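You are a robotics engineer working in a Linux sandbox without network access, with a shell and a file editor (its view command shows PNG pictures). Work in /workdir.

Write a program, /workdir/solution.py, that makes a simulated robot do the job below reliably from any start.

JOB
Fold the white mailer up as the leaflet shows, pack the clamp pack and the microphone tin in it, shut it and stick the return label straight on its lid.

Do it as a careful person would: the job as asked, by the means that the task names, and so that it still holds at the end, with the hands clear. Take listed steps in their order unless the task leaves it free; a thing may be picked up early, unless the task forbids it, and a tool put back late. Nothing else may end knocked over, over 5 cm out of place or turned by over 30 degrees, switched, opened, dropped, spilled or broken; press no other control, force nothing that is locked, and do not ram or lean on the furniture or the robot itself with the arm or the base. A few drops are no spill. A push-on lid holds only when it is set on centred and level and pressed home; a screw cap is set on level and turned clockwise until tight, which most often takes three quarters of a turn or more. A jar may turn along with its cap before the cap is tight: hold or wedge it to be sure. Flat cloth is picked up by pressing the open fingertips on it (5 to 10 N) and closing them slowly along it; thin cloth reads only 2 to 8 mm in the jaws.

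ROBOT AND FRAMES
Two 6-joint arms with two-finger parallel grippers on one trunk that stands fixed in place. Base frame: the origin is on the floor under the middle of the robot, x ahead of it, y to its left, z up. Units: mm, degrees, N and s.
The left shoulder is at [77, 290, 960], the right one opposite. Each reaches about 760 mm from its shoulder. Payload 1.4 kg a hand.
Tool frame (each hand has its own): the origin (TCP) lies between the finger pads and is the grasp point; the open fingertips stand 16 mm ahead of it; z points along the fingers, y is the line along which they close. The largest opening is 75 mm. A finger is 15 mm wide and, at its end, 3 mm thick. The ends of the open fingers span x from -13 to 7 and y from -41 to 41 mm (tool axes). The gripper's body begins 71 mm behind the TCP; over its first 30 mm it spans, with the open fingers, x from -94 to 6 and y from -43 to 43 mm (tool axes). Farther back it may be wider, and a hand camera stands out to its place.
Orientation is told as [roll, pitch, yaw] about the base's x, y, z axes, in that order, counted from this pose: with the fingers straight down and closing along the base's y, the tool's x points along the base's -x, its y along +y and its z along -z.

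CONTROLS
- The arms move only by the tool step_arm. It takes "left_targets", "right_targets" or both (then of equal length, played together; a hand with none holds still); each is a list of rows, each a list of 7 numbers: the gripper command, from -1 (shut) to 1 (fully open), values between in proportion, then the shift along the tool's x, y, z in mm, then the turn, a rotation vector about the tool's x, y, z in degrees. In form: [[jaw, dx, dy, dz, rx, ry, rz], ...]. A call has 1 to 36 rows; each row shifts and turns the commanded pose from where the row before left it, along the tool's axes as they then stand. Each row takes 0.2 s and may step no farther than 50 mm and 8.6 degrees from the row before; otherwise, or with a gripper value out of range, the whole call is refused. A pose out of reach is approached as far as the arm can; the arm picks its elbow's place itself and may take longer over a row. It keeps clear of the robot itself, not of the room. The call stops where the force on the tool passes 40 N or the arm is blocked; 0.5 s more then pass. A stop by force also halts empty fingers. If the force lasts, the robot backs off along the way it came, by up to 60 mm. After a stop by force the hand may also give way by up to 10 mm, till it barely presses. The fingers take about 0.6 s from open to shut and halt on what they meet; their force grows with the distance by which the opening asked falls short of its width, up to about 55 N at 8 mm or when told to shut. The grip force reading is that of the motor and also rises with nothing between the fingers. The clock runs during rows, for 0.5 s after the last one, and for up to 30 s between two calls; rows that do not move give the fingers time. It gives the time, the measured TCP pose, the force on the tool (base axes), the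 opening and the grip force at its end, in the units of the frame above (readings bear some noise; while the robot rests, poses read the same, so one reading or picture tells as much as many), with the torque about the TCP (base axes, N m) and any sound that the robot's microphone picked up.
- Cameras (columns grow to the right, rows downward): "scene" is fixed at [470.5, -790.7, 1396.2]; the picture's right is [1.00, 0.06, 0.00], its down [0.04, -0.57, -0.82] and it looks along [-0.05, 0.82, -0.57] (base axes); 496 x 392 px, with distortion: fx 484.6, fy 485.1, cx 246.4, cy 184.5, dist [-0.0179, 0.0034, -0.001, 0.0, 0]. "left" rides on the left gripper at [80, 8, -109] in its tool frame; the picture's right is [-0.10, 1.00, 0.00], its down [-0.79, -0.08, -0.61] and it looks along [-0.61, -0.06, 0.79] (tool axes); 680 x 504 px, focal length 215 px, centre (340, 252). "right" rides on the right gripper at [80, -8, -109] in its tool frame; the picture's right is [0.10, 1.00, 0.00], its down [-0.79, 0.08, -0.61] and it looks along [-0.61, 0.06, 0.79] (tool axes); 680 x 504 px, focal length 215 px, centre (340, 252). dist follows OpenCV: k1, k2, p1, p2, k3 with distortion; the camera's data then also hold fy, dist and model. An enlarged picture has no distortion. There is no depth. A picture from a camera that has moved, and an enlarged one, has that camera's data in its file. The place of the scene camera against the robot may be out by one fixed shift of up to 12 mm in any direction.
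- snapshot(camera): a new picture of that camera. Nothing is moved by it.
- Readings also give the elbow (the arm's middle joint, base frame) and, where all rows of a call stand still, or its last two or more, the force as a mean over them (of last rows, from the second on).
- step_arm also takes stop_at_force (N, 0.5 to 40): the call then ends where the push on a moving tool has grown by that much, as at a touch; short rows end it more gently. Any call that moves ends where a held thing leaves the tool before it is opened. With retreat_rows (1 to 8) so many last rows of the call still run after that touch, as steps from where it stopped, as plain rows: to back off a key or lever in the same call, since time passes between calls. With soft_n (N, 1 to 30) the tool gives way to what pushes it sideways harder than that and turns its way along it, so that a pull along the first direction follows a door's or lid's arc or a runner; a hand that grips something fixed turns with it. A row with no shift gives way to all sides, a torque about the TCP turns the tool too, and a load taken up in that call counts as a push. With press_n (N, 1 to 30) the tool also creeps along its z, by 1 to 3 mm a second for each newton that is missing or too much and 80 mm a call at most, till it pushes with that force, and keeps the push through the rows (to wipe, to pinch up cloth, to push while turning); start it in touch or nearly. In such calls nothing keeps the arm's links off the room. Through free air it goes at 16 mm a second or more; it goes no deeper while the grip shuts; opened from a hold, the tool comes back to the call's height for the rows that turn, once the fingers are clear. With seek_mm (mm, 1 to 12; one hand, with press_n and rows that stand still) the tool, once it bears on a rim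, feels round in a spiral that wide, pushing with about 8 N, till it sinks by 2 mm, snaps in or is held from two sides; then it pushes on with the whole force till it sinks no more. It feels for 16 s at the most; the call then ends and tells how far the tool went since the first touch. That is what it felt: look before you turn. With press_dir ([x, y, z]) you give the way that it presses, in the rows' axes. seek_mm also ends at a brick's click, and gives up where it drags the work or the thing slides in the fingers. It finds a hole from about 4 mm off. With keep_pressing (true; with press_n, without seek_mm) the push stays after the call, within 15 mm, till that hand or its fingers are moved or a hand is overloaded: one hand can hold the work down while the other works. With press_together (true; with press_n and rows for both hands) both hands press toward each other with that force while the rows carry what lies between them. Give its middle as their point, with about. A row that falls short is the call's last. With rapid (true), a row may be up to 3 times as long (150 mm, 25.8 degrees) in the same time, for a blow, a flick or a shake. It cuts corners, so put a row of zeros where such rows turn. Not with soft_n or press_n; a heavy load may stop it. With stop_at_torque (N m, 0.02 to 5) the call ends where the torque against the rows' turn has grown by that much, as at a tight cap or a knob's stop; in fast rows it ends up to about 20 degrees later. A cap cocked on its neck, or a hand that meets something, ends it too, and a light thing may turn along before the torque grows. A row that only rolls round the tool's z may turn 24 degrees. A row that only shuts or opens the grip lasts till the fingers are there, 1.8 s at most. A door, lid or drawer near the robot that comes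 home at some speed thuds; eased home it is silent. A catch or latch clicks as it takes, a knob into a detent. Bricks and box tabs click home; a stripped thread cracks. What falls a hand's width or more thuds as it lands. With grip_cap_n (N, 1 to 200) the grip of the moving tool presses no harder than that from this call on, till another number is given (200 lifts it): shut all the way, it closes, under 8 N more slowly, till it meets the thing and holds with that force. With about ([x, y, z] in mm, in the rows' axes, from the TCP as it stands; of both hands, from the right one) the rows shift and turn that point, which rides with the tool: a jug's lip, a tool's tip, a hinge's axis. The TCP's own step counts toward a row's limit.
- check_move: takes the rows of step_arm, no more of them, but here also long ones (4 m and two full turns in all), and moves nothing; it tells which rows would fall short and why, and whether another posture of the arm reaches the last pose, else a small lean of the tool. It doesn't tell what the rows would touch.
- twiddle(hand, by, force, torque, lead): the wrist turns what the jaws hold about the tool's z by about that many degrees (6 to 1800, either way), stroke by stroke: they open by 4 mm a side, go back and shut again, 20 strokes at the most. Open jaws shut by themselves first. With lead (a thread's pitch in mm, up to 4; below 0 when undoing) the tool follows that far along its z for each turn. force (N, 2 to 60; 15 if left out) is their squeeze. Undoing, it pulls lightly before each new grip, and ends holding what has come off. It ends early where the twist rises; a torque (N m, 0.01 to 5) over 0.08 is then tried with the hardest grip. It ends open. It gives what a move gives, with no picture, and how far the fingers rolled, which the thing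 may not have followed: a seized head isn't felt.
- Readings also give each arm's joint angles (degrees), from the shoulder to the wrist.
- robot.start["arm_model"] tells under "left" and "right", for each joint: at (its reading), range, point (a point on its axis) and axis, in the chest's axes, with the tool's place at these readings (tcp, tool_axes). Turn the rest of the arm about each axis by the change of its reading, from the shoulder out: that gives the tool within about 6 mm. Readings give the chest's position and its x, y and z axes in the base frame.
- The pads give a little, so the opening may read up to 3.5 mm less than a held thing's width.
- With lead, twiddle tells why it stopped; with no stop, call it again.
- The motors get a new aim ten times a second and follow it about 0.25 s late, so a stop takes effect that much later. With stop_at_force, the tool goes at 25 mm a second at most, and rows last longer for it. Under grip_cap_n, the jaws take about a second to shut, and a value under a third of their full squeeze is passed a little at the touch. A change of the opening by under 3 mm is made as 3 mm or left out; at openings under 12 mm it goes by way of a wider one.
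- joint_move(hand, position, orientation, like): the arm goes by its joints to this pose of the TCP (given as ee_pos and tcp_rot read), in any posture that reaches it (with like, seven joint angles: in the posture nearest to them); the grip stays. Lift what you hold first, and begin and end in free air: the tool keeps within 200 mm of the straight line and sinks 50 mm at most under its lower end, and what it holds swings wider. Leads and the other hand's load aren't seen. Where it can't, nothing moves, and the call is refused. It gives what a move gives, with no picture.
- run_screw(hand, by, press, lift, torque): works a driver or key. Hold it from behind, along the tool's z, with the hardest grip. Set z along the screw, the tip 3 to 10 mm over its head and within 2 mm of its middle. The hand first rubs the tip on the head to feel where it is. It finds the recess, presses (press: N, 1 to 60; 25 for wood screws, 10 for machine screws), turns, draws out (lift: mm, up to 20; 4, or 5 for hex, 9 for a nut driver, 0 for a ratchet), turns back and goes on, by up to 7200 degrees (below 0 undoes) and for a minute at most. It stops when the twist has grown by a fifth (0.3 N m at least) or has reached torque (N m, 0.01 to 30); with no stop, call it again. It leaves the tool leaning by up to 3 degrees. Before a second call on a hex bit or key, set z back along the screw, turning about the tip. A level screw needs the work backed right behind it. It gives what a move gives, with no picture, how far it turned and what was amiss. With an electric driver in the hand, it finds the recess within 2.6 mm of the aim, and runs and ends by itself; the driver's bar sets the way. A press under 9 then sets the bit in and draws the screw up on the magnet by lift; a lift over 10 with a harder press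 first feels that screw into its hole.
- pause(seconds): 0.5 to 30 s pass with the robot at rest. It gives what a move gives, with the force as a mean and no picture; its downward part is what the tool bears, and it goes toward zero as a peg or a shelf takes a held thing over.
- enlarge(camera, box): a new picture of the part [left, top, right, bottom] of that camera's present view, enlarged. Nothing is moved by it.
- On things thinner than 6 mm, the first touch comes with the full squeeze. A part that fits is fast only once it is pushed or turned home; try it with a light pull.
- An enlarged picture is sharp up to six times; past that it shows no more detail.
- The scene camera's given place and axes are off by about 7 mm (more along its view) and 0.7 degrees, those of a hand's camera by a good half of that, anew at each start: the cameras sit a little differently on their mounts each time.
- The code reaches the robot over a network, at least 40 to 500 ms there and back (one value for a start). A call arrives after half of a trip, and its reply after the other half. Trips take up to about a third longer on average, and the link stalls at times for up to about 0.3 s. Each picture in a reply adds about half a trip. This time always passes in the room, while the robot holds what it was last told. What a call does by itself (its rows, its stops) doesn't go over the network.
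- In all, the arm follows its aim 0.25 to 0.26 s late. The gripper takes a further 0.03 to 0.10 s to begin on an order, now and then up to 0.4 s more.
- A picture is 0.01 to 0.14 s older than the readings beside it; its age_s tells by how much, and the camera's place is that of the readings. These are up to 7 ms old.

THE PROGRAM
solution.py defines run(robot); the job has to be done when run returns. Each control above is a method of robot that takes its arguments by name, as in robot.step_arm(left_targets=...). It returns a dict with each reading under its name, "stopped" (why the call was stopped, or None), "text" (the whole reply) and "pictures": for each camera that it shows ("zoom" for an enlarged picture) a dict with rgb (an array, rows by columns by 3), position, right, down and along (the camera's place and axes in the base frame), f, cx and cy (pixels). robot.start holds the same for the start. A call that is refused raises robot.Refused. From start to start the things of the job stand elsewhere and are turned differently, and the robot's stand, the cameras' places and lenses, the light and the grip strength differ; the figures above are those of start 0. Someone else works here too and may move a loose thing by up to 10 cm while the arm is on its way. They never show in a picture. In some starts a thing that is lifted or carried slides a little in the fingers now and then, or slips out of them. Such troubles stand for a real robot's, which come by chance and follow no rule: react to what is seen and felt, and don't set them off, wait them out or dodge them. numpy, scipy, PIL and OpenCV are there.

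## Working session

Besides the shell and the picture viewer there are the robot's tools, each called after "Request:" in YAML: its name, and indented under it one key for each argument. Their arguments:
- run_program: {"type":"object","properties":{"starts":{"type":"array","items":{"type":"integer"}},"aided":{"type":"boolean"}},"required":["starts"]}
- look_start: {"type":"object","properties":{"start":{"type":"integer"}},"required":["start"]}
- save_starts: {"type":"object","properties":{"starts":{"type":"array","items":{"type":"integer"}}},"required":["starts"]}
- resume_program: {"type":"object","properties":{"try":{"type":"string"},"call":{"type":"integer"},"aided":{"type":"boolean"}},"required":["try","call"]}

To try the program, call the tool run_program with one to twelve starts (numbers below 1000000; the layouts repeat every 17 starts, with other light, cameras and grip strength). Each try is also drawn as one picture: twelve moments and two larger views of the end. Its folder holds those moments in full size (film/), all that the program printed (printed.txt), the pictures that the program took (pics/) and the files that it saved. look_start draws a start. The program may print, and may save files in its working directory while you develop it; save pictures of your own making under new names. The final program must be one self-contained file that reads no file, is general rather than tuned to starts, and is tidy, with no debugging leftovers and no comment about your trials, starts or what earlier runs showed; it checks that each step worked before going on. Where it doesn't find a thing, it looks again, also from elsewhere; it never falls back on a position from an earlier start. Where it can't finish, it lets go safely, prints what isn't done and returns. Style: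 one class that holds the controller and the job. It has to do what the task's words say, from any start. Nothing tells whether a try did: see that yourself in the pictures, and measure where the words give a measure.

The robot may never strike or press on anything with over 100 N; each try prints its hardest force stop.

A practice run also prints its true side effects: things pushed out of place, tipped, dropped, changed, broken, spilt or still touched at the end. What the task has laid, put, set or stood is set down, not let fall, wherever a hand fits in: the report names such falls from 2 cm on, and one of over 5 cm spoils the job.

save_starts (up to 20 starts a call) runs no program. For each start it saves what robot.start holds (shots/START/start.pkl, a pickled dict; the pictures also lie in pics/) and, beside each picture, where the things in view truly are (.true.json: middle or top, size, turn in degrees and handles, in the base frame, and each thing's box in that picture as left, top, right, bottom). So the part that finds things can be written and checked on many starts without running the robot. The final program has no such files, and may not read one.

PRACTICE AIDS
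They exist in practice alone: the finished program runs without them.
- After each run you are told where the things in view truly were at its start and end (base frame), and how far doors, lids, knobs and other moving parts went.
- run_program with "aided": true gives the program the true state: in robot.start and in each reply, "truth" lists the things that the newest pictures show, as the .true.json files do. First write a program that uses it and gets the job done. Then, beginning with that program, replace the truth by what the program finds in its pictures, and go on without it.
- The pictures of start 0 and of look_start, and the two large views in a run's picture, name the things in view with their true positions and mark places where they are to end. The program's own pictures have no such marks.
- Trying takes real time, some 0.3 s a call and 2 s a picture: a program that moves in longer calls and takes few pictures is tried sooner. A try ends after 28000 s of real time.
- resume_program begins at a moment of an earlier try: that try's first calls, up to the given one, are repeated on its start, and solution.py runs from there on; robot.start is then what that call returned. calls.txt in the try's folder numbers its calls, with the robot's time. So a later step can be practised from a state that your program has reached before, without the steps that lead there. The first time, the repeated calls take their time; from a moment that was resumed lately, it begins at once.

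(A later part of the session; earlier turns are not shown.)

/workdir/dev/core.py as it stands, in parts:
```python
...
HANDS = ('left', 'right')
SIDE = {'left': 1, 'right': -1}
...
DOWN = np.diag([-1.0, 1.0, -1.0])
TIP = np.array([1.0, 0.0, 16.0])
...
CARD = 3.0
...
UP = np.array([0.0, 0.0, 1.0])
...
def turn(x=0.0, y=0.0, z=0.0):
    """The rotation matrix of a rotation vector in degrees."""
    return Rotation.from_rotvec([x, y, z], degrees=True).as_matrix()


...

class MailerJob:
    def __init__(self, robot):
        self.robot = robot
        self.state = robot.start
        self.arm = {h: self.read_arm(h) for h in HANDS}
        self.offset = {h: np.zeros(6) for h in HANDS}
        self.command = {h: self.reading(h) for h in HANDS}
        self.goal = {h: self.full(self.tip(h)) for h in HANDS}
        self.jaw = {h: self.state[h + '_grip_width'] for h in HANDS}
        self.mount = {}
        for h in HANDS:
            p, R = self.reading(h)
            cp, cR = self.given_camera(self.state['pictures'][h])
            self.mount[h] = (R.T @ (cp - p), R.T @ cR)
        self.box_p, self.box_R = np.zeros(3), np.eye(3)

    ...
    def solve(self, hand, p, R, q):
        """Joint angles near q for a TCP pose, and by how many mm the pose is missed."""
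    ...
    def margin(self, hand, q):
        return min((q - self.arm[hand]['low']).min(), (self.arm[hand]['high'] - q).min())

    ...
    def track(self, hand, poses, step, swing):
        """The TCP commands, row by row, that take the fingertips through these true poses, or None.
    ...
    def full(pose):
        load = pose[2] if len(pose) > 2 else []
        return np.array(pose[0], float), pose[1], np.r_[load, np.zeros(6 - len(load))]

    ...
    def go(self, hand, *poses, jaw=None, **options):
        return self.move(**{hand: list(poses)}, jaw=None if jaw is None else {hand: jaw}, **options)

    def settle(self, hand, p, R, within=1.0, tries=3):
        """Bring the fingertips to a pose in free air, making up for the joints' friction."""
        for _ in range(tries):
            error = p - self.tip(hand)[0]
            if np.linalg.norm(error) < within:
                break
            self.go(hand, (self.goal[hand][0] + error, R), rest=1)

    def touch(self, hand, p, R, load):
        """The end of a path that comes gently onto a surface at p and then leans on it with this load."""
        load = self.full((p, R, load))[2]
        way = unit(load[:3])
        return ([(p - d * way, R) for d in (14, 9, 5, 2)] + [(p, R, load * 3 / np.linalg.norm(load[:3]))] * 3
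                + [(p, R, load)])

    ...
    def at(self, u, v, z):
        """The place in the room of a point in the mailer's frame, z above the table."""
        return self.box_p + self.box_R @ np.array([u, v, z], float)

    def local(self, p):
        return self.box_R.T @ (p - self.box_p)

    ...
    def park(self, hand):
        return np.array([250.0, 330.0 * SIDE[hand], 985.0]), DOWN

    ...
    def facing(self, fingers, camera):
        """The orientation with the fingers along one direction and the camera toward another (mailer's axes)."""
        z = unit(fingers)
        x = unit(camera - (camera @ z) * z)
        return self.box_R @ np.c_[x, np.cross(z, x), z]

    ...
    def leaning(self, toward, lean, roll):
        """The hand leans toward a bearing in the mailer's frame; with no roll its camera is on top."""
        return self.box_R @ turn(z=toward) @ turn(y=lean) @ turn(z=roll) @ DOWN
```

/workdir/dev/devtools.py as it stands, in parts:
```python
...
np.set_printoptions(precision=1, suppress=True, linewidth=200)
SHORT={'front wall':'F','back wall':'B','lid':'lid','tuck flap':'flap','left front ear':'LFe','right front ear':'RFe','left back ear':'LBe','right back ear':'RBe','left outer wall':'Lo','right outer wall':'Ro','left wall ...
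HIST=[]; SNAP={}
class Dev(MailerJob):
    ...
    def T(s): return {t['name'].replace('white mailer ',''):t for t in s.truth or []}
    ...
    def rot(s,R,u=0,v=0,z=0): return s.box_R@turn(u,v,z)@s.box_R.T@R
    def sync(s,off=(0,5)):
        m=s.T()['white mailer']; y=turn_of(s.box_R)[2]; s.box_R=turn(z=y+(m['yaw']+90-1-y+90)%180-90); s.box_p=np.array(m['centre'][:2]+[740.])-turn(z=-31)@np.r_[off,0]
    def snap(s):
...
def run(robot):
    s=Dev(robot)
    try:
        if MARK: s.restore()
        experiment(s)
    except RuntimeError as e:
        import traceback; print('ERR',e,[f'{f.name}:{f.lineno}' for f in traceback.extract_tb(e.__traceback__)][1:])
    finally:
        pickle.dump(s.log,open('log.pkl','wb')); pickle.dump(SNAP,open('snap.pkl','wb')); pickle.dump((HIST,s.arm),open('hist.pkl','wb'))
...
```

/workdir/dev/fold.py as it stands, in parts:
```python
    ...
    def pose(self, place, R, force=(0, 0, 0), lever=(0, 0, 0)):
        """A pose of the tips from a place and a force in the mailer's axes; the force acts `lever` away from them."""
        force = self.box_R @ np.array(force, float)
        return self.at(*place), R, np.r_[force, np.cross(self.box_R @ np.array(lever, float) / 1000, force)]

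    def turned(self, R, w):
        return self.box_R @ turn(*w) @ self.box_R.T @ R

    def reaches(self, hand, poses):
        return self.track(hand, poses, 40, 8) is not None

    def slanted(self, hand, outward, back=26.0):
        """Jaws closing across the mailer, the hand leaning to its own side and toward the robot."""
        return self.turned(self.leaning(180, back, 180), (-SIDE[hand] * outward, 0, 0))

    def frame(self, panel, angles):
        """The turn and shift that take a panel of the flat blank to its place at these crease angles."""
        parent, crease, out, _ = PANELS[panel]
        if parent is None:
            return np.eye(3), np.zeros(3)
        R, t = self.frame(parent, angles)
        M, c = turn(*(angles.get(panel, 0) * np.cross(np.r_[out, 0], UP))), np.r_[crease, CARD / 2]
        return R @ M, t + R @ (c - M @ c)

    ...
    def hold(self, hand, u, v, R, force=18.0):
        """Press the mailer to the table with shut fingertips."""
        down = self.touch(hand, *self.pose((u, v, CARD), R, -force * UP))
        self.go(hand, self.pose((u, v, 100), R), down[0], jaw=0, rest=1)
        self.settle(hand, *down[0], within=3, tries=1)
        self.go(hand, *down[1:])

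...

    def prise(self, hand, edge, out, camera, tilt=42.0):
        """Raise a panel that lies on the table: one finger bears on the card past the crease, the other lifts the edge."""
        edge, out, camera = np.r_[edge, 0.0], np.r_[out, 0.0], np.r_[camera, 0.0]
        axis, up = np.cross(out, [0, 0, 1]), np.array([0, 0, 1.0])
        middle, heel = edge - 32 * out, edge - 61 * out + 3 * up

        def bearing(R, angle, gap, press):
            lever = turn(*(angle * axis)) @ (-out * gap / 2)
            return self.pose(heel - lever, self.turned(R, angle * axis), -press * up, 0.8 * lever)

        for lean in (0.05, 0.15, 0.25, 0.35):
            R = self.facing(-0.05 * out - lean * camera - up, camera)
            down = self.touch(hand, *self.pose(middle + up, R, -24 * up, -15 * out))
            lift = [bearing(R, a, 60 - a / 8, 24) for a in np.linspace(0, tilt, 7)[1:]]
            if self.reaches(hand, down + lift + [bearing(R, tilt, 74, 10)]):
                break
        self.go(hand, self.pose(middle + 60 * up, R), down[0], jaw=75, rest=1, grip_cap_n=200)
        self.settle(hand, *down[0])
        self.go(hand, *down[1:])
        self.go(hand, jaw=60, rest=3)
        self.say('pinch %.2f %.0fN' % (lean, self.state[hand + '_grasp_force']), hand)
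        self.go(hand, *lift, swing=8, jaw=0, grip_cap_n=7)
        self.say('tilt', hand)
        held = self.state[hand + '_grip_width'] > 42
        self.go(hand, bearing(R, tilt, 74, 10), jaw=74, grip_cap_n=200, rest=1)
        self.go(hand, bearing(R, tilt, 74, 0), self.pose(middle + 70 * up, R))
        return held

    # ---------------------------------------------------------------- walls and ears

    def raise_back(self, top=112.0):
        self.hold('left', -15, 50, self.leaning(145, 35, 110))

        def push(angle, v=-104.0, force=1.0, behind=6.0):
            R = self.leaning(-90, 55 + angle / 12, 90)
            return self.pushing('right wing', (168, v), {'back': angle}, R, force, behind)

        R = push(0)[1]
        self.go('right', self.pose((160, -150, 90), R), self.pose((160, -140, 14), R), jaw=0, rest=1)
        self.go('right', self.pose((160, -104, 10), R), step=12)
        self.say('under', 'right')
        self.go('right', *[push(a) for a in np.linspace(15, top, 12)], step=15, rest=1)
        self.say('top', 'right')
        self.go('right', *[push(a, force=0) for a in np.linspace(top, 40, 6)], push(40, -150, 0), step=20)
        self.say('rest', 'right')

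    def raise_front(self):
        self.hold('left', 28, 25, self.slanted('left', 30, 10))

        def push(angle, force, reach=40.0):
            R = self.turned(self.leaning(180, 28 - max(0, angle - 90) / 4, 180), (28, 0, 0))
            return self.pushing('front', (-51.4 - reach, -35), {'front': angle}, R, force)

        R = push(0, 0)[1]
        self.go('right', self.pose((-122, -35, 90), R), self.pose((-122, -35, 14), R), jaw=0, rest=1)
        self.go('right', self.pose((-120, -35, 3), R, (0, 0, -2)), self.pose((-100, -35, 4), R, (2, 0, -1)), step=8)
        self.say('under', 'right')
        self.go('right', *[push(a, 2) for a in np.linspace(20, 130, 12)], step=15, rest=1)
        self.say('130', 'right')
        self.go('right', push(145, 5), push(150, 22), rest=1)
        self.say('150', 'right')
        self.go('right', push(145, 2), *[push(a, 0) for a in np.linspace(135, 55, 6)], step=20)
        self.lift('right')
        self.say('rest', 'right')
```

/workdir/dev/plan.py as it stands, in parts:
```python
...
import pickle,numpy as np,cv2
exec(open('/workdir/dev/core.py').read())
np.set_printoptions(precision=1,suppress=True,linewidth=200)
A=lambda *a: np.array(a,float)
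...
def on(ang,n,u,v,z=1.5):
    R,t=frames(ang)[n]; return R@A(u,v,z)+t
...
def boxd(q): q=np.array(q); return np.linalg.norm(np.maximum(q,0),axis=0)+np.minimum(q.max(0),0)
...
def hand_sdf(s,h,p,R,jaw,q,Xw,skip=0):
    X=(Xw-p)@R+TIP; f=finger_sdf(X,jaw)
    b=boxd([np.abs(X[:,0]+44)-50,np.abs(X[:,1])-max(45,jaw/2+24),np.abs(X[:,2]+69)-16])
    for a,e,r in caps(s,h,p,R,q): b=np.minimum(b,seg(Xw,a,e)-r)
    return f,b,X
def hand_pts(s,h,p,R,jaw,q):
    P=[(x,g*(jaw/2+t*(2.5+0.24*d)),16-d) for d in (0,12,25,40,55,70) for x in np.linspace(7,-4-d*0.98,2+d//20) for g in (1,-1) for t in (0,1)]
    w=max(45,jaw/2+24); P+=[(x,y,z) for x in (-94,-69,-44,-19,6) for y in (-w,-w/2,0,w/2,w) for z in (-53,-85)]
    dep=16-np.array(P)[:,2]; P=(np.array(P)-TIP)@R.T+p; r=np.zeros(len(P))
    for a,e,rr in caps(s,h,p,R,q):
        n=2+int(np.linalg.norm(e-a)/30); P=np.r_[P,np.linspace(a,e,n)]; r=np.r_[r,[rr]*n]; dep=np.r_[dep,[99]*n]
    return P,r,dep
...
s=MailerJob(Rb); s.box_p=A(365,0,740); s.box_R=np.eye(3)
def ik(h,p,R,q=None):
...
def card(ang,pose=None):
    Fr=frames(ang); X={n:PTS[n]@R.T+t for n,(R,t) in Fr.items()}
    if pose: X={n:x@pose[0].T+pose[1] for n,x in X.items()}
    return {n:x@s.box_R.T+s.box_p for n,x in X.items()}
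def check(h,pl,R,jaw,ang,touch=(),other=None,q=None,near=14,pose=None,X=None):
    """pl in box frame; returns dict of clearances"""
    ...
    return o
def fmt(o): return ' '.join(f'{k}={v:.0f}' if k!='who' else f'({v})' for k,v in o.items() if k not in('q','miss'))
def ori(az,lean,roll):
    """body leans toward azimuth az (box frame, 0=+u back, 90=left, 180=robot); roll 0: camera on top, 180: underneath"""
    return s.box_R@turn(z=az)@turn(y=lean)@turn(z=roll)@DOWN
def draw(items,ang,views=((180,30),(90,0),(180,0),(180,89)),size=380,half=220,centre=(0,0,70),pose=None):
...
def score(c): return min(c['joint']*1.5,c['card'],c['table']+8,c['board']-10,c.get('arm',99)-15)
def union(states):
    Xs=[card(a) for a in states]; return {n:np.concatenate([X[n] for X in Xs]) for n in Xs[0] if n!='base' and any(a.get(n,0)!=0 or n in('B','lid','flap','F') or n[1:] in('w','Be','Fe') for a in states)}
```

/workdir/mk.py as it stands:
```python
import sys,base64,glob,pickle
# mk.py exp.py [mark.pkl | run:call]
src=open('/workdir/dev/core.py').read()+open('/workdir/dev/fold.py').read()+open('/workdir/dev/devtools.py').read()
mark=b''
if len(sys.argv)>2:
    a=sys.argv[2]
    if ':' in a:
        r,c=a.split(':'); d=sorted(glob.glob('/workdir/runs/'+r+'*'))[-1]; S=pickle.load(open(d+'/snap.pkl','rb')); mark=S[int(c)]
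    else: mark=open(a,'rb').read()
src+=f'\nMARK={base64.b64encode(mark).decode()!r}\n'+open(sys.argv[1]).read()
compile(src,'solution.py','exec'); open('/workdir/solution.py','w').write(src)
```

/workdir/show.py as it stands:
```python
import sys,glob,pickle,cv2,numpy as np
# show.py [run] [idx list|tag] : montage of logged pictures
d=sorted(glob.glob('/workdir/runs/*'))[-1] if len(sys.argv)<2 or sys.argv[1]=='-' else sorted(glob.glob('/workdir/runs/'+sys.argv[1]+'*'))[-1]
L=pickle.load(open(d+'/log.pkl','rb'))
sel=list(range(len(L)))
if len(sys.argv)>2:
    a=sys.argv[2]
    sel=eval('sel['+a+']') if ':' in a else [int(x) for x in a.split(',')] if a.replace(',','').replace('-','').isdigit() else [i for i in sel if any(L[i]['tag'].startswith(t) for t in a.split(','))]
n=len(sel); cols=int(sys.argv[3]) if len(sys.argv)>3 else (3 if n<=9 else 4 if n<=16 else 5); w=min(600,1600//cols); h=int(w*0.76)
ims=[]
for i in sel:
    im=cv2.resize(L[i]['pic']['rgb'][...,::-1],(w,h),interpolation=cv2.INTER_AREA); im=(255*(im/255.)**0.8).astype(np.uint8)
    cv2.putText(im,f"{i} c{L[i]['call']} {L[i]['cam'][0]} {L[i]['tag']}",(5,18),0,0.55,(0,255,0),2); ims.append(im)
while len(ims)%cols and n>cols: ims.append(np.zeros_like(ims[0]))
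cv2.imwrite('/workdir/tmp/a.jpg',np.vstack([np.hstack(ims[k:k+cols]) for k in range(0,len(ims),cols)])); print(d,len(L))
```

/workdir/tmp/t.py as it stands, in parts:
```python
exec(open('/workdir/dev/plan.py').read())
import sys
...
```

Request:
resume_program:
  try: "026_start0"
  call: 51
  aided: true

```text
start 0: the program ran to its end; ended at 195 s after 48 calls; force stops 0; side effects: ml box is still touched; picture: runs/028_start0/film.png
truly, at the start (base frame, mm): white mailer middle [432.0, -7.0, 741.0], turned -121.0 degrees; clamp pack middle [454.0, 276.0, 752.0], turned -25.0 degrees; white mailer inside top [435.0, -9.0, 743.0], turned -121.0 degrees; microphone tin middle [500.0, 360.0, 752.0], turned -29.0 degrees; return label middle [460.0, -315.0, 815.0], turned -101.0 degrees; white mailer left front ear middle [417.0, 122.0, 741.0], turned to -0.0 degrees (shut 90.0, open 0.0); white mailer front wall middle [364.0, 35.0, 741.0], turned to 0.0 degrees (shut 90.0, open 0.0); white mailer right front ear middle [312.0, -54.0, 741.0], turned to -0.0 degrees (shut 90.0, open 0.0); white mailer right wall top middle [358.0, -130.0, 741.0], turned to -0.0 degrees (shut 90.0, open 0.0); white mailer right inner wall middle [342.0, -156.0, 741.0], turned to -0.0 degrees (shut 90.0, open 0.0); white mailer left outer wall middle [490.0, 89.0, 741.0], turned to -0.0 degrees (shut 90.0, open 0.0); white mailer right outer wall middle [374.0, -103.0, 741.0], turned to -0.0 degrees (shut 90.0, open 0.0); white mailer left wall top middle [506.0, 117.0, 741.0], turned to -0.0 degrees (shut 90.0, open 0.0); white mailer left inner wall middle [522.0, 143.0, 741.0], turned to -0.0 degrees (shut 90.0, open 0.0); white mailer right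 back ear middle [446.0, -135.0, 741.0], turned to 0.0 degrees (shut 90.0, open 0.0); loan tray middle [477.0, 318.0, 744.0], turned -29.0 degrees
truly, at the end (base frame, mm): white mailer middle [379.0, 9.0, 741.0], turned -94.0 degrees; clamp pack middle [454.0, 276.0, 752.0], turned -25.0 degrees; white mailer inside top [383.0, 8.0, 743.0], turned -94.0 degrees; microphone tin middle [500.0, 360.0, 752.0], turned -29.0 degrees; return label middle [460.0, -315.0, 815.0], turned -101.0 degrees; white mailer back wall middle [459.0, 3.0, 742.0], turned to 0.4 degrees (shut 90.0, open 0.0); white mailer left outer wall middle [388.0, 120.0, 741.0], turned to 0.0 degrees (shut 90.0, open 0.0); white mailer left back ear middle [465.0, 105.0, 742.0], turned to 0.1 degrees (shut 90.0, open 0.0); white mailer front wall middle [300.0, 15.0, 745.0], turned to 7.3 degrees (shut 90.0, open 0.0); white mailer right front ear middle [293.0, -88.0, 745.0], turned to 0.0 degrees (shut 90.0, open 0.0); white mailer left wall top middle [390.0, 152.0, 742.0], turned to 1.0 degrees (shut 90.0, open 0.0); white mailer left front ear middle [309.0, 117.0, 745.0], turned to 0.2 degrees (shut 90.0, open 0.0); white mailer lid middle [537.0, -3.0, 742.0], turned to -0.6 degrees (shut 90.0, open 0.0); white mailer right back ear middle [450.0, -99.0, 742.0], turned to 0.1 degrees (shut 90.0, open 0.0); white mailer left inner wall middle [392.0, 182.0, 749.0], turned to 14.4 degrees (shut 90.0, open 0.0); white mailer right outer wall middle [371.0, -103.0, 742.0], turned to 0.0 degrees (shut 90.0, open 0.0)
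truly, parts that move: white mailer left front ear turns from 90 (shut) to 0 (open) degrees: -0 at the start, -0 to 0.2 on the way, 0.2 at the end; white mailer front wall turns from 90 (shut) to 0 (open) degrees: 0 at the start, 0 to 7.3 on the way, 7.3 at the end; white mailer right front ear turns from 90 (shut) to 0 (open) degrees: -0 at the start, -0 to -0 on the way, 0 at the end; white mailer right wall top turns from 90 (shut) to 0 (open) degrees: -0 at the start, -0 to 1.3 on the way, 1 at the end; white mailer right inner wall turns from 90 (shut) to 0 (open) degrees: -0 at the start, -0 to 14.8 on the way, 14.7 at the end; white mailer left outer wall turns from 90 (shut) to 0 (open) degrees: -0 at the start, -0.1 to 0.1 on the way, 0 at the end; white mailer right outer wall turns from 90 (shut) to 0 (open) degrees: -0 at the start, -0 to 0.4 on the way, 0 at the end; white mailer left wall top turns from 90 (shut) to 0 (open) degrees: -0 at the start, -0 to 8.7 on the way, 1 at the end
 58 pinch 0.05 12N L(-25.7,173.1,0.1) d(1,-3,1) r(-1,-0,0) F(-0,-0,22) w63  |box 1,7,2 y1 t0
 59 tilt L(-25.0,161.9,21.3) d(0,-1,1) r(1,-0,-1) F(0,3,23) w57 Lt=9 Li=39 |box 1,7,2 y1 t0
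 61 prised Lt=1 Li=14 |box -0,6,2 y1 t0
 66 pinch 0.05 8N R(-78.9,-50.9,0.5) d(2,1,1) r(0,-1,0) F(-2,-2,24) w61 Lt=1 Rt=1 Ri=15 |box 3,6,2 y1 t0
 67 tilt R(-67.1,-50.9,14.5) d(-3,1,5) r(1,1,-1) F(-3,-2,23) w47 F=7 Lt=1 Rt=1 Ri=15 |box 4,6,2 y1 t0
 69 prised F=7 Lt=1 Rt=1 Ri=15 |box 3,6,2 y1 t0
 74 pinch 0.05 11N R(75.5,-92.5,-1.1) d(-1,-1,2) r(0,1,-0) F(1,1,22) w62 F=7 B=1 Rt=1 Ri=15 |box 4,6,2 y1 t0
 75 tilt R(46.0,-95.8,3.4) d(17,2,20) r(0,-5,-1) F(0,0,20) w12 F=7 Rt=1 Ri=15 |box 6,6,2 y2 t0
 81 pinch 0.05 8N R(76.3,-91.9,-1.3) d(-2,-2,2) r(-1,0,-0) F(-1,1,23) w62 F=7 B=1 Rt=1 Ri=15 |box 4,7,2 y2 t0
 82 tilt R(48.6,-94.3,6.4) d(15,0,17) r(-0,-5,-1) F(-2,3,22) w21 F=7 lid=-1 Rt=1 Ri=15 |box 5,7,2 y2 t0
 84 prised F=7 Rt=1 Ri=15 |box 4,7,2 y2 t0
 90 under R(162.8,-103.3,17.0) d(-3,-1,-7) r(-0,1,-0) F(3,-1,0) w0 F=7 Lt=1 Li=14 |box 5,7,1 y2 t0
 91 top R(10.6,-105.5,104.3) d(3,1,8) r(1,-2,0) F(3,0,-2) w0 F=7 Lt=1 Rt=1 Li=14 Ri=15 |box 5,7,1 y2 t0
 92 rest R(143.2,-149.0,72.1) d(1,-1,-0) r(0,0,-0) F(-6,1,0) w0 F=7 Lt=1 Rt=1 Li=14 Ri=15 |box 5,7,1 y2 t0
   ! 99 right hand out of reach, approached as far as the arm can: row 12 (row 12: the arm would meet the robot's body; short by 25.0 mm and 0.0 degrees)
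 99 ABORT L(26.0,27.4,1.6) d(2,-2,1) r(-1,-1,-0) F(-2,2,19) w0 R(-124.0,-33.2,67.1) d(0,0,0) r(0,0,0) F(-1,-1,3) w0 F=7 Lt=1 Li=14 |box 5,7,1 y2 t0
ERR out of reach ['experiment:615', 'raise_front:512', 'go:199', 'move:551']
```

```bash
cd /workdir && cat > dry.py <<'E'
# dry.py exp.py [x y yaw] : run an experiment on a perfect fake robot, report clearances per call
import sys,types
exec(open('/workdir/dev/plan.py').read())
src=''.join(open('/workdir/dev/'+f).read() for f in ('core.py','fold.py','devtools.py'))+'\nMARK=""\n'+open(sys.argv[1]).read()
G={}; exec(src,G)
LONG={v:k for k,v in G['SHORT'].items()}
def short(a): return {n:a.get(LONG[n].replace(' wall top',' top').replace(' wall','').replace('tuck ','').replace('lid wing','wing'),0) for n in LONG}
class Dry(G['MailerJob']):
    lim=float(sys.argv[5]) if len(sys.argv)>5 else 14
    def __init__(d):
        d.q={}; d.robot=None; d.ncall=0; d.shots=[]
        super().__init__(Rb); d.state=dict(d.state); d.angle={}; d.box_p=A(*(sys.argv[2:4] or (365,0)),740); d.box_R=turn(z=float(sys.argv[4]) if len(sys.argv)>4 else 0)
        s.box_p,s.box_R=d.box_p,d.box_R
        for h in HANDS: d.go(h,d.park(h))
    def joints(d,h): return d.q[h] if h in d.q else super().joints(h)
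    def tip(d,h): return d.goal[h][:2] if hasattr(d,'goal') else super().tip(h)
    def move(d,left=None,right=None,jaw=None,step=30.,swing=7.,rest=0,**o):
        import traceback; where=' '.join(f'{f.name}' for f in traceback.extract_stack()[1:-1] if f.name not in('go','experiment'))+f':{[f.lineno for f in traceback.extract_stack() if f.name not in ("go","move")][-1]}'
        d.ncall+=1; d.jaw.update(jaw or {}); paths={h:p for h,p in zip(HANDS,(left,right)) if p}; T={h:d.track(h,p,step,swing) for h,p in paths.items()}
        for h in T:
            if T[h] is None: print('UNREACHABLE',h,where,[k for k in range(len(paths[h])) if d.track(h,paths[h][:k+1],step,swing) is None][0]); T[h]=[]
        s.box_p,s.box_R=d.box_p,d.box_R
        if not hasattr(d,'cur'): d.cur={h:(*d.tip(h),75) for h in HANDS}
        w={}
        for k in range(max([len(t) for t in T.values()]+[0])):
            for h in T:
                if T[h]:
                    p,R,j=T[h][min(k,len(T[h])-1)]; d.q[h]=d.solve(h,p,R,d.joints(h))[0]; d.cur[h]=(p+R@TIP,R,j)
            for h in T:
                o_=[x for x in HANDS if x!=h][0]; P,r,dep=hand_pts(s,h,*d.cur[h],d.joints(h)); f,b,_=hand_sdf(s,o_,*d.cur[o_],d.joints(o_),P)
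                for n,v in (('arm',(np.minimum(f,b)-r).min()),('board',(boxd([P[:,0]-165,np.abs(P[:,2]-875)-15,np.abs(P[:,1])-420])-r)[:-16].min()),('joint',d.margin(h,d.joints(h))+6)): w[h[0]+n]=min(w.get(h[0]+n,999),v)
        X=card(short(d.angle)); names=np.concatenate([[n]*len(x) for n,x in X.items()]); Xw=np.concatenate(list(X.values()))
        for h in paths:
            d.goal[h]=d.full(paths[h][-1]); d.jaw[h]=d.cur[h][2]; d.cur[h]=(*d.goal[h][:2],d.jaw[h]); q=d.solve(h,d.goal[h][0]-d.goal[h][1]@TIP,d.goal[h][1],d.joints(h))[0]
            f,b,_=hand_sdf(s,h,*d.cur[h],q,Xw); w[h[0]+'body:'+names[b.argmin()]]=b.min()
            P,r,dep=hand_pts(s,h,*d.cur[h],q); w[h[0]+'table']=(P[dep>30,2]-r[dep>30]).min()-735
        for h in HANDS: d.state[h+'_grip_width']=50
        bad={k:v for k,v in w.items() if v<d.lim}
        if bad: print(d.ncall,where,' '.join(f'{k}={v:.0f}' for k,v in bad.items()))
    def say(d,*a): pass
    def sync(d,*a): pass
    def zoom(d,*a,**k): d.shots.append(draw([(h,d.local(d.cur[h][0]),*d.cur[h][1:],d.joints(h)) for h in HANDS],short(d.angle),views=((180,10),(-90,0)),size=380,centre=(0,0,90)))
d=Dry(); G['experiment'](d); print('calls',d.ncall)
if d.shots:
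    S=d.shots[-6:]; S+=[S[0]*0]*(len(S)%2); cv2.imwrite('/workdir/tmp/a.png',np.vstack([np.hstack(S[k:k+2]) for k in range(0,len(S),2)]))
E
python3 - <<'E'
t=open('/workdir/dev/fold.py').read()
a=t.index('    def prise'); b=t.index('    # ---------------------------------------------------------------- walls')
t=t[:a]+'''    def prise(self, hand, edge, out, camera, tilt=42.0, land=(9.0, 0.0)):
        """Raise a panel that lies on the table: one finger bears on the card past the crease, the other lifts the edge."""
        edge, out, camera = np.r_[edge, 0.0], np.r_[out, 0.0], np.r_[camera, 0.0]
        axis = np.cross(out, UP)
        toe, gap = edge - 3 * out, 75.0

        def on_toe(R, place, angle, force):
            lever = turn(*(angle * axis)) @ (out * gap / 2)
            return self.pose(place - lever, self.turned(R, angle * axis), force, lever)

        def on_heel(R, angle, width, press):
            lever = turn(*(angle * axis)) @ (-out * width / 2)
            return self.pose(toe - gap * out + CARD * UP - lever, self.turned(R, angle * axis), -press * UP, 0.9 * lever)

        start = edge + land[0] * out + land[1] * camera
        for lean in (0.03, 0.15, 0.25, 0.35):
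            R = self.facing(-lean * camera - UP, camera)
            down = self.touch(hand, *on_toe(R, start, -8, -4 * UP))
            slide = [on_toe(R, toe, -8, -4 * UP - 2.5 * out), on_toe(R, toe, -3, -6 * UP - 2 * out), on_heel(R, -2, gap, 28)]
            lift = [on_heel(R, a, gap - 2 - a / 9, 28) for a in np.linspace(0, tilt, 7)[1:]]
            if self.reaches(hand, down + slide + lift):
                break
        self.go(hand, on_toe(R, start + 60 * UP, -8, 0 * UP), down[0], jaw=gap, rest=1, grip_cap_n=200)
        self.settle(hand, *down[0], within=1.5)
        self.go(hand, *down[1:], slide[0], step=5, rest=1)
        self.say('toe', hand)
        self.go(hand, *slide[1:], step=5)
        self.go(hand, jaw=0, rest=2, grip_cap_n=11)
        self.say('pinch %.2f %.0fN' % (lean, self.state[hand + '_grasp_force']), hand)
        self.go(hand, *lift, swing=8)
        self.say('tilt %.0fN' % self.state[hand + '_grasp_force'], hand)
        held = self.state[hand + '_grip_width'] > 52
        self.go(hand, on_heel(R, tilt, gap, 10), jaw=gap, grip_cap_n=200, rest=1)
        p, R = on_heel(R, tilt, gap, 0)[:2]
        self.go(hand, (p, R), (p - 60 * R[:, 2], R))
        return held

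'''+t[b:]
t=t.replace("R = self.turned(self.leaning(180, 28 - max(0, angle - 90) / 4, 180), (28, 0, 0))","R = self.leaning(-140 + max(0, angle - 90) / 2, 36 - max(0, angle - 90) / 6, 210)")
open('/workdir/dev/fold.py','w').write(t)
E
cat > dev/e18.py <<'E'
def experiment(s):
    for h,e,o,c,t,l in (('right',(-109,-50),(-1,0),(0,-1),36,(9,0)),('right',(106.3,-94),(1,0),(0,-1),48,(9,10))):
        for k in range(2):
            if s.prise(h,e,o,c,t,l): break
        s.say('prised')
    s.sync()
    s.raise_back(); s.zoom(s.at(50,0,50),220,'back')
    s.lift('left'); s.lift('right',150); s.angle={'back':55}
    s.raise_front(); s.zoom(s.at(0,0,50),220,'front')
E
sed -i 's/def sync(s,off=(0,5)):/def sync(s,off=(1.2,5)):/; s/-turn(z=-31)@np.r_\[off,0\]/-np.r_[off,0]/' dev/devtools.py
python3 dry.py dev/e18.py 375 5 -5
```

```text
1 __init__:14 ljoint=13
2 __init__:14 rjoint=11
UNREACHABLE right prise:492 1
10 prise:480 rjoint=8
UNREACHABLE right prise:492 1
UNREACHABLE right prise:480 0
31 raise_back hold:423 larm=-23
32 raise_back hold:425 larm=-21
33 raise_back:505 rarm=-13
39 raise_front hold:423 lbody:Lw=-5
40 raise_front hold:425 lbody:Lw=-9
41 raise_front:521 rboard=-22
42 raise_front:522 rboard=-11
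calls 46
```

```bash
cd /workdir && cat > tmp/t.py <<'E'
exec(open('/workdir/dev/plan.py').read())
s.box_p=A(350,0,740)
ang=dict(B=55,F=17)
X=union([dict(B=55,F=f) for f in (17,90,120,146)])
for v in (25,45):
 for o,b in ((30,10),(30,20),(20,15),(15,10)):
  R=turn(x=-o)@ori(180,b,180); print('hold',v,o,b,fmt(check('left',A(25,v,3),R,0,{},X=X)))
Rh=turn(x=-20)@ori(180,15,180); hold=('left',A(25,35,3),Rh,0,ik('left',s.at(25,35,3),Rh)[0])
def f(x,st):
    out=[];q=None
    for a,r in st:
        ang=dict(B=55,F=a); p=on(ang,'F',-51.4-r,-45,-3); c=check('right',p,turn(x=x[0])@turn(y=-x[1])@turn(z=x[2])@DOWN,0,ang,touch=('F',),q=q,other=hold); q=c['q']; out.append(c)
    return out
for st in ([(4,68),(30,45)],[(90,40)],[(146,40)]):
  for back in (10,18):
    for side in (10,25,40):
        best=max((min(score(c) for c in f((side,back,z),st)),z) for z in range(-60,140,15)); print(st[0],back,side,best[1],fmt(f((side,back,best[1]),st)[0]))
E
time python3 tmp/t.py
```

```text
hold 25 30 10 joint=59 card=-10 (Lwb) table=16 board=91
hold 25 30 20 joint=48 card=3 (LFeb) table=14 board=77
hold 25 20 15 joint=60 card=2 (Lwb) table=18 board=82
hold 25 15 10 joint=69 card=-2 (Lwb) table=21 board=90
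hold 45 30 10 joint=57 card=-7 (Lwb) table=16 board=91
hold 45 30 20 joint=46 card=4 (Ff) table=14 board=77
hold 45 20 15 joint=57 card=2 (Lwb) table=18 board=82
hold 45 15 10 joint=66 card=-3 (Lwb) table=21 board=90
(4, 68) 10 10 90 joint=44 card=28 (RFef) table=21 board=10 arm=15
(4, 68) 10 25 75 joint=30 card=24 (RFef) table=18 board=19 arm=45
(4, 68) 10 40 60 joint=19 card=18 (RFef) table=12 board=25 arm=69
(4, 68) 18 10 75 joint=41 card=28 (RFef) table=19 board=-3 arm=25
(4, 68) 18 25 60 joint=26 card=25 (RFef) table=17 board=8 arm=48
(4, 68) 18 40 15 joint=13 card=19 (RFef) table=10 board=10 arm=97
(90, 40) 10 10 30 joint=57 card=22 (RFef) table=61 board=18 arm=25
(90, 40) 10 25 105 joint=39 card=19 (RFef) table=56 board=45 arm=48
(90, 40) 10 40 120 joint=24 card=12 (RFef) table=51 board=26 arm=76
(90, 40) 18 10 -60 joint=14 card=5 (RFef) table=59 board=17 arm=61
(90, 40) 18 25 105 joint=34 card=20 (RFef) table=55 board=33 arm=45
(90, 40) 18 40 105 joint=22 card=13 (RFef) table=50 board=33 arm=73
(146, 40) 10 10 -15 joint=58 card=23 (RFef) table=46 board=42 arm=42
(146, 40) 10 25 15 joint=50 card=24 (basef) table=42 board=46 arm=48
(146, 40) 10 40 105 joint=33 card=21 (RFef) table=37 board=80 arm=55
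(146, 40) 18 10 -30 joint=47 card=21 (RFef) table=44 board=30 arm=45
(146, 40) 18 25 120 joint=36 card=25 (basef) table=41 board=51 arm=38
(146, 40) 18 40 120 joint=25 card=22 (RFef) table=36 board=51 arm=64
real	0m2.076s
user	0m2.219s
sys	0m0.040s
```

```bash
cd /workdir && python3 - <<'E'
t=open('/workdir/dev/fold.py').read()
a=t.index('    def slanted'); b=t.index('    def frame')
t=t[:a]+'''    def slanted(self, hand, outward, back, roll=0.0):
        """The hand leans to its own side and toward the front; its camera faces the front, or with roll 90 that side."""
        return self.box_R @ turn(-SIDE[hand] * outward) @ turn(y=-back) @ turn(z=-SIDE[hand] * roll) @ DOWN

    def aside(self, hand, roll=45.0):
        self.go(hand, self.pose((-10, SIDE[hand] * 200, 130), self.slanted(hand, 15, 5, roll)), step=40)

'''+t[b:]
t=t.replace('''        p, R = on_heel(R, tilt, gap, 0)[:2]
        self.go(hand, (p, R), (p - 60 * R[:, 2], R))
''','''        p, tilted = on_heel(R, tilt, gap, 0)[:2]
        self.go(hand, (p, tilted), (p - 20 * tilted[:, 2], tilted), (p + 60 * UP, R))
''')
t=t.replace("self.hold('left', -15, 50, self.leaning(145, 35, 110))","self.aside('right')\n        self.hold('left', -12, 40, self.slanted('left', 22, 28, 85))")
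t=t.replace("self.hold('left', 28, 25, self.slanted('left', 30, 10))","self.aside('right')\n        self.hold('left', 22, 35, self.slanted('left', 25, 0, 90))")
t=t.replace("R = self.leaning(-140 + max(0, angle - 90) / 2, 36 - max(0, angle - 90) / 6, 210)","R = self.slanted('right', 28, 10, 85)")
t=t.replace("R = self.leaning(-90, 55 + angle / 12, 90)","R = self.slanted('right', 55 + angle / 12, 0)")
t=t.replace("(-51.4 - reach, -35)","(-51.4 - reach, -45)").replace("(-122, -35, 90)","(-122, -45, 60)").replace(", -35,",", -45,")
open('/workdir/dev/fold.py','w').write(t)
E
python3 dry.py dev/e18.py 375 5 -5;python3 dry.py dev/e18.py 345 0 0
```

```text
1 __init__:14 ljoint=13
2 __init__:14 rjoint=11
UNREACHABLE right prise:495 1
UNREACHABLE right prise:495 1
45 raise_front:529 rarm=4
46 raise_front:531 rarm=-9
47 raise_front:533 rarm=-9
calls 48
1 __init__:14 ljoint=13
2 __init__:14 rjoint=11
9 prise:495 rjoint=12
16 prise:495 rjoint=12
21 prise:490 rboard=11
28 prise:490 rboard=11
43 raise_front:526 rboard=-4
44 raise_front:527 rboard=2
45 raise_front:529 rarm=4
46 raise_front:531 rarm=-9
47 raise_front:533 rarm=-9
calls 48
```

```bash
cd /workdir && python3 - <<'E'
t=open('/workdir/dev/fold.py').read()
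t=t.replace("(p, tilted), (p - 20 * tilted[:, 2], tilted), (p + 60 * UP, R))","(p, tilted), (p + 60 * UP, R))")
t=t.replace("self.slanted('left', 25, 0, 90)","self.slanted('left', 33, 0, 90)").replace("R = self.slanted('right', 28, 10, 85)","R = self.slanted('right', 33, 8, 85)")
open('/workdir/dev/fold.py','w').write(t)
E
python3 dry.py dev/e18.py 375 5 -5; python3 mk.py dev/e18.py 028:62; sed -n 8,14p runs/028_start0/calls.txt
```

```text
1 __init__:14 ljoint=13
2 __init__:14 rjoint=11
9 prise:495 rjoint=12
16 prise:495 rjoint=12
46 raise_front:531 rarm=11
47 raise_front:533 rarm=11
calls 48
8 15.3 s step_arm
9 15.5 s snapshot
10 17.5 s step_arm
11 17.6 s snapshot
12 20.8 s step_arm
13 21.0 s snapshot
14 22.9 s step_arm
```

Request:
resume_program:
  try: "028_start0"
  call: 62
  aided: true

```text
start 0: the program ran to its end; ended at 256 s after 62 calls; force stops 0; side effects: ml box is still touched; picture: runs/029_start0/film.png
truly, at the start (base frame, mm): white mailer middle [432.0, -7.0, 741.0], turned -121.0 degrees; clamp pack middle [454.0, 276.0, 752.0], turned -25.0 degrees; white mailer inside top [435.0, -9.0, 743.0], turned -121.0 degrees; microphone tin middle [500.0, 360.0, 752.0], turned -29.0 degrees; return label middle [460.0, -315.0, 815.0], turned -101.0 degrees; white mailer left front ear middle [417.0, 122.0, 741.0], turned to -0.0 degrees (shut 90.0, open 0.0); white mailer front wall middle [364.0, 35.0, 741.0], turned to 0.0 degrees (shut 90.0, open 0.0); white mailer right front ear middle [312.0, -54.0, 741.0], turned to -0.0 degrees (shut 90.0, open 0.0); white mailer right wall top middle [358.0, -130.0, 741.0], turned to -0.0 degrees (shut 90.0, open 0.0); white mailer right inner wall middle [342.0, -156.0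, 741.0], turned to -0.0 degrees (shut 90.0, open 0.0); white mailer left outer wall middle [490.0, 89.0, 741.0], turned to -0.0 degrees (shut 90.0, open 0.0); white mailer right outer wall middle [374.0, -103.0, 741.0], turned to -0.0 degrees (shut 90.0, open 0.0); white mailer left wall top middle [506.0, 117.0, 741.0], turned to -0.0 degrees (shut 90.0, open 0.0); white mailer left inner wall middle [522.0, 143.0, 741.0], turned to -0.0 degrees (shut 90.0, open 0.0); white mailer right back ear middle [446.0, -135.0, 741.0], turned to 0.0 degrees (shut 90.0, open 0.0); loan tray middle [477.0, 318.0, 744.0], turned -29.0 degrees
truly, at the end (base frame, mm): white mailer middle [418.0, 16.0, 741.0], turned -80.0 degrees; clamp pack middle [454.0, 276.0, 752.0], turned -25.0 degrees; white mailer inside top [422.0, 16.0, 743.0], turned -80.0 degrees; microphone tin middle [500.0, 360.0, 752.0], turned -29.0 degrees; return label middle [460.0, -315.0, 815.0], turned -101.0 degrees; white mailer left outer wall middle [399.0, 126.0, 742.0], turned to 0.0 degrees (shut 90.0, open 0.0); white mailer back wall middle [497.0, 29.0, 742.0], turned to 0.0 degrees (shut 90.0, open 0.0); white mailer left back ear middle [479.0, 130.0, 742.0], turned to 0.1 degrees (shut 90.0, open 0.0); white mailer left wall top middle [394.0, 158.0, 742.0], turned to 0.8 degrees (shut 90.0, open 0.0); white mailer front wall middle [342.0, 3.0, 753.0], turned to 23.1 degrees (shut 90.0, open 0.0); white mailer left front ear middle [326.0, 104.0, 752.0], turned to 0.2 degrees (shut 90.0, open 0.0); white mailer left inner wall middle [389.0, 187.0, 749.0], turned to 14.4 degrees (shut 90.0, open 0.0); white mailer right front ear middle [360.0, -98.0, 752.0], turned to 0.0 degrees (shut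 90.0, open 0.0); white mailer lid middle [574.0, 42.0, 742.0], turned to -0.0 degrees (shut 90.0, open 0.0); white mailer left lid wing middle [559.0, 134.0, 742.0], turned to 0.0 degrees (shut 90.0, open 0.0); white mailer right outer wall middle [437.0, -95.0, 742.0], turned to 0.0 degrees (shut 90.0, open 0.0)
truly, parts that move: white mailer left front ear turns from 90 (shut) to 0 (open) degrees: -0 at the start, -0 to 0.2 on the way, 0.2 at the end; white mailer front wall turns from 90 (shut) to 0 (open) degrees: 0 at the start, 0 to 50.1 on the way, 23.1 at the end; white mailer right front ear turns from 90 (shut) to 0 (open) degrees: -0 at the start, -0 to -0 on the way, 0 at the end; white mailer right wall top turns from 90 (shut) to 0 (open) degrees: -0 at the start, -0 to 1.3 on the way, 0.7 at the end; white mailer right inner wall turns from 90 (shut) to 0 (open) degrees: -0 at the start, -0 to 14.8 on the way, 14.8 at the end; white mailer left outer wall turns from 90 (shut) to 0 (open) degrees: -0 at the start, -0.1 to 0.1 on the way, 0 at the end; white mailer right outer wall turns from 90 (shut) to 0 (open) degrees: -0 at the start, -0 to -0 on the way, 0 at the end; white mailer left wall top turns from 90 (shut) to 0 (open) degrees: -0 at the start, -0 to 8.7 on the way, 0.8 at the end
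 67 toe R(-58.8,-46.5,3.6) d(-10,-3,2) r(-1,2,0) F(-2,-2,1) w74 Lt=1 Rt=1 Ri=15 |box 13,9,2 y1 t0
 69 pinch 0.03 11N R(-63.4,-48.7,-2.4) d(-5,-1,4) r(-0,2,-0) F(-0,-0,25) w73 Lt=1 Rt=1 Ri=15 |box 14,9,1 y1 t0
 70 tilt 0N R(-32.4,-45.4,5.8) d(-26,-5,17) r(-3,6,-2) F(5,2,25) w17 Rt=1 Ri=15 |box 13,10,1 y1 t0
 77 toe R(-60.3,-47.0,3.6) d(-9,-3,2) r(-1,2,0) F(-1,-1,2) w75 Lt=1 Rt=1 Ri=15 |box 12,9,2 y1 t0
 79 pinch 0.03 13N R(-63.6,-50.2,-2.2) d(-5,0,4) r(0,2,-0) F(-0,-0,24) w75 F=2 Lt=1 Rt=1 Ri=15 |box 13,9,1 y1 t0
 80 tilt 6N R(-51.1,-48.7,19.0) d(-8,-1,4) r(0,3,-1) F(-2,-2,29) w65 F=50 Lt=1 Rt=1 Ri=15 |box 13,9,1 y1 t0
 82 prised F=21 Lt=1 Rt=1 Ri=15 |box 13,9,2 y1 t0
 87 toe R(68.1,-97.8,8.4) d(-2,4,-3) r(0,-0,0) F(8,2,6) w75 F=21 Rt=1 Ri=15 |box 9,13,2 y0 t0
 89 pinch 0.03 7N R(69.8,-99.1,-0.3) d(-4,5,2) r(2,2,0) F(-2,-1,26) w71 F=21 Rt=1 Ri=15 |box 9,13,2 y0 t0
 90 tilt 0N R(35.8,-101.1,5.6) d(15,7,23) r(1,-6,-0) F(-1,2,22) w18 F=21 Rt=1 Ri=15 |box 10,13,2 y0 t0
 97 toe R(72.8,-98.6,5.2) d(-7,5,-0) r(0,1,0) F(4,-1,4) w75 F=21 Rt=1 Ri=15 |box 9,13,2 y0 t0
 99 pinch 0.03 14N R(72.7,-98.2,-0.9) d(-7,4,3) r(1,1,1) F(3,0,26) w73 F=21 Rt=1 Ri=15 |box 9,13,2 y0 t0
100 tilt 0N R(36.1,-99.8,4.0) d(15,6,24) r(1,-6,-1) F(3,-0,21) w13 F=21 Rt=1 Ri=15 |box 10,14,2 y0 t0
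102 prised F=21 Rt=1 Ri=15 |box 9,15,2 y0 t0
108 under R(162.4,-102.9,15.1) d(-2,-1,-5) r(-1,0,-0) F(-1,-1,1) w0 F=21 Lt=1 Li=14 |box 1,5,1 y1 t0
109 top R(10.9,-104.1,103.0) d(2,0,9) r(1,-2,-0) F(3,-2,-1) w0 F=21 Lt=1 Rt=1 Li=14 Ri=15 |box 1,5,1 y1 t0
110 rest R(144.2,-149.4,72.5) d(0,-1,-1) r(0,0,-0) F(-5,1,1) w0 F=21 Lt=1 Li=14 |box 1,5,1 y1 t0
119 under R(-109.3,-51.7,-0.4) d(9,7,4) r(1,-1,0) F(-5,-3,1) w0 F=19 Lt=1 Rt=1 Li=14 |box 1,5,1 y1 t0
120 130 R(-70.1,-64.0,19.1) d(41,19,16) r(4,-9,-1) F(-8,-3,3) w0 F=35 Lt=1 Rt=1 Li=14 |box 24,7,1 y11 t0
121 150 R(-59.5,-75.8,1.1) d(41,31,24) r(7,-9,-0) F(-16,-1,18) w0 F=17 Lt=1 Rt=1 Li=14 |box 34,9,1 y17 t0
123 rest R(-80.1,-43.3,94.4) d(3,1,6) r(0,-1,-0) F(1,-1,-3) w0 F=23 Lt=1 Li=14 |box 34,9,1 y17 t0
```

```bash
cd /workdir && cat > dev/e19.py <<'E'
def trial(s,hand,edge,out,camera,name,share=0.9,cap=11,press=28,tilt=11,land=(9,0),pics=False,lean=0.03,push=1.0):
    s.sync()
    edge, out, camera = np.r_[edge, 0.0], np.r_[out, 0.0], np.r_[camera, 0.0]
    axis = np.cross(out, UP); toe, gap = edge - 2 * out, 75.0
    def on_toe(R, place, angle, force):
        lever = turn(*(angle * axis)) @ (out * gap / 2)
        return s.pose(place - lever, s.turned(R, angle * axis), force, lever)
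    def on_heel(R, angle, width, press, k):
        lever = turn(*(angle * axis)) @ (-out * width / 2)
        return s.pose(toe - gap * out + CARD * UP - lever, s.turned(R, angle * axis), -press * UP, k * lever)
    start = edge + land[0] * out + land[1] * camera
    R = s.facing(-lean * camera - UP, camera)
    down = s.touch(hand, *on_toe(R, start, -8, -4 * UP))
    s.go(hand, on_toe(R, start + 25 * UP, -8, 0 * UP), down[0], jaw=gap, rest=1, grip_cap_n=200)
    s.settle(hand, *down[0], within=1.5,tries=1)
    s.go(hand, *down[1:], on_toe(R, toe, -8, -4 * UP - push * out), on_toe(R, toe, -3, -6 * UP - push * out), on_heel(R, -2.3, gap, press,share), step=5)
    def pic(t):
        p,Rr=s.tip(hand); q=p+Rr@A(3,np.sign(Rr[:,1]@s.box_R@out)*36,-4); s.zoom(q,18,t,hand)
    if pics: pic('press')
    s.go(hand, jaw=0, rest=2, grip_cap_n=cap); w0=s.state[hand+'_grip_width']; f0=s.state[hand+'_grasp_force']; a0=s.T()[name]['now']
    if pics: pic('pinch')
    s.go(hand,*[on_heel(R, a, gap - 2 - a / 9, press,k) for a,k in ((tilt/3,.9),(tilt,.9))], swing=8)
    print(f"{name[:5]} share {share} cap {cap} press {press} lean {lean}: pinch w{w0:.1f} {f0:.0f}N a{a0:.1f} -> w{s.state[hand+'_grip_width']:.0f} a{s.T()[name]['now']:.1f}")
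    if pics: pic('tilt')
    s.go(hand, on_heel(R, tilt, gap, 10,.9), jaw=gap, grip_cap_n=200, rest=1)
    p, tilted = on_heel(R, tilt, gap, 0,0)[:2]
    s.go(hand, (p, tilted), (p + 25 * UP, R))
def experiment(s):
    B=('right',(106.3,-94),(1,0),(0,-1),'back wall')
    trial(s,*B,land=(9,10),pics=True)
    trial(s,*B,land=(9,10),pics=True,share=0.2)
    trial(s,*B,land=(9,10),pics=True,share=0.2,cap=6)
    for k in range(2):
        trial(s,*B,land=(9,10),share=0.2)
        trial(s,*B,land=(9,10),share=0.2,cap=6)
        trial(s,*B,land=(9,10),share=0.2,cap=16,press=32)
E
python3 mk.py dev/e19.py 029:82
```

```text
(no output)
```

Request:
resume_program:
  try: "029_start0"
  call: 82
  aided: true

```text
start 0: the program ran to its end; ended at 318 s after 72 calls; force stops 0; side effects: none; picture: runs/030_start0/film.png
truly, at the start (base frame, mm): white mailer middle [432.0, -7.0, 741.0], turned -121.0 degrees; clamp pack middle [454.0, 276.0, 752.0], turned -25.0 degrees; white mailer inside top [435.0, -9.0, 743.0], turned -121.0 degrees; microphone tin middle [500.0, 360.0, 752.0], turned -29.0 degrees; return label middle [460.0, -315.0, 815.0], turned -101.0 degrees; white mailer left front ear middle [417.0, 122.0, 741.0], turned to -0.0 degrees (shut 90.0, open 0.0); white mailer front wall middle [364.0, 35.0, 741.0], turned to 0.0 degrees (shut 90.0, open 0.0); white mailer right front ear middle [312.0, -54.0, 741.0], turned to -0.0 degrees (shut 90.0, open 0.0); white mailer right wall top middle [358.0, -130.0, 741.0], turned to -0.0 degrees (shut 90.0, open 0.0); white mailer right inner wall middle [342.0, -156.0, 741.0], turned to -0.0 degrees (shut 90.0, open 0.0); white mailer left outer wall middle [490.0, 89.0, 741.0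], turned to -0.0 degrees (shut 90.0, open 0.0); white mailer right outer wall middle [374.0, -103.0, 741.0], turned to -0.0 degrees (shut 90.0, open 0.0); white mailer left wall top middle [506.0, 117.0, 741.0], turned to -0.0 degrees (shut 90.0, open 0.0); white mailer left inner wall middle [522.0, 143.0, 741.0], turned to -0.0 degrees (shut 90.0, open 0.0); white mailer right back ear middle [446.0, -135.0, 741.0], turned to 0.0 degrees (shut 90.0, open 0.0); loan tray middle [477.0, 318.0, 744.0], turned -29.0 degrees
truly, at the end (base frame, mm): white mailer middle [386.0, 15.0, 742.0], turned -96.0 degrees; clamp pack middle [454.0, 276.0, 752.0], turned -25.0 degrees; white mailer inside top [390.0, 14.0, 743.0], turned -96.0 degrees; microphone tin middle [500.0, 360.0, 752.0], turned -29.0 degrees; return label middle [460.0, -315.0, 815.0], turned -101.0 degrees; white mailer right back ear middle [454.0, -96.0, 742.0], turned to 0.0 degrees (shut 90.0, open 0.0); white mailer right outer wall middle [374.0, -97.0, 741.0], turned to 0.0 degrees (shut 90.0, open 0.0); white mailer right wall top middle [371.0, -128.0, 742.0], turned to 1.1 degrees (shut 90.0, open 0.0); white mailer right lid wing middle [534.0, -95.0, 742.0], turned to 1.1 degrees (shut 90.0, open 0.0); white mailer back wall middle [466.0, 6.0, 742.0], turned to 0.6 degrees (shut 90.0, open 0.0); white mailer right inner wall middle [368.0, -158.0, 749.0], turned to 14.8 degrees (shut 90.0, open 0.0); white mailer lid middle [544.0, -2.0, 742.0], turned to -0.9 degrees (shut 90.0, open 0.0); white mailer right front ear middle [299.0, -79.0, 751.0], turned to 0.0 degrees (shut 90.0, open 0.0); white mailer front wall middle [309.0, 23.0, 752.0], turned to 21.2 degrees (shut 90.0, open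 0.0); white mailer tuck flap middle [618.0, -11.0, 742.0], turned to 0.0 degrees (shut 90.0, open 0.0); white mailer left back ear middle [476.0, 108.0, 742.0], turned to 0.1 degrees (shut 90.0, open 0.0)
truly, parts that move: white mailer left front ear turns from 90 (shut) to 0 (open) degrees: -0 at the start, -0 to 0.2 on the way, 0.2 at the end; white mailer front wall turns from 90 (shut) to 0 (open) degrees: 0 at the start, 0 to 50.1 on the way, 21.2 at the end; white mailer right front ear turns from 90 (shut) to 0 (open) degrees: -0 at the start, -0 to -0 on the way, 0 at the end; white mailer right wall top turns from 90 (shut) to 0 (open) degrees: -0 at the start, -0 to 1.3 on the way, 1.1 at the end; white mailer right inner wall turns from 90 (shut) to 0 (open) degrees: -0 at the start, -0 to 14.8 on the way, 14.8 at the end; white mailer left outer wall turns from 90 (shut) to 0 (open) degrees: -0 at the start, -0 to 0.1 on the way, 0.1 at the end; white mailer right outer wall turns from 90 (shut) to 0 (open) degrees: -0 at the start, -0 to 0.1 on the way, 0 at the end; white mailer left wall top turns from 90 (shut) to 0 (open) degrees: -0 at the start, -0 to 1.3 on the way, 1.1 at the end
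back  share 0.9 cap 11 press 28 lean 0.03: pinch w66.0 15N a0.0 -> w37 a0.0
back  share 0.2 cap 11 press 28 lean 0.03: pinch w64.7 9N a0.0 -> w62 a12.6
back  share 0.2 cap 6 press 28 lean 0.03: pinch w58.5 6N a0.0 -> w36 a0.0
back  share 0.2 cap 11 press 28 lean 0.03: pinch w65.3 14N a0.0 -> w65 a13.8
back  share 0.2 cap 6 press 28 lean 0.03: pinch w64.9 9N a0.5 -> w64 a13.7
back  share 0.2 cap 16 press 32 lean 0.03: pinch w63.4 14N a0.6 -> w63 a13.0
back  share 0.2 cap 11 press 28 lean 0.03: pinch w65.6 10N a0.5 -> w62 a11.8
back  share 0.2 cap 6 press 28 lean 0.03: pinch w62.9 3N a0.5 -> w62 a13.2
back  share 0.2 cap 16 press 32 lean 0.03: pinch w64.2 14N a0.5 -> w64 a13.4
```

```bash
cd /workdir && python3 show.py - 0:9 3
```

```text
/workdir/runs/030_start0 9
```

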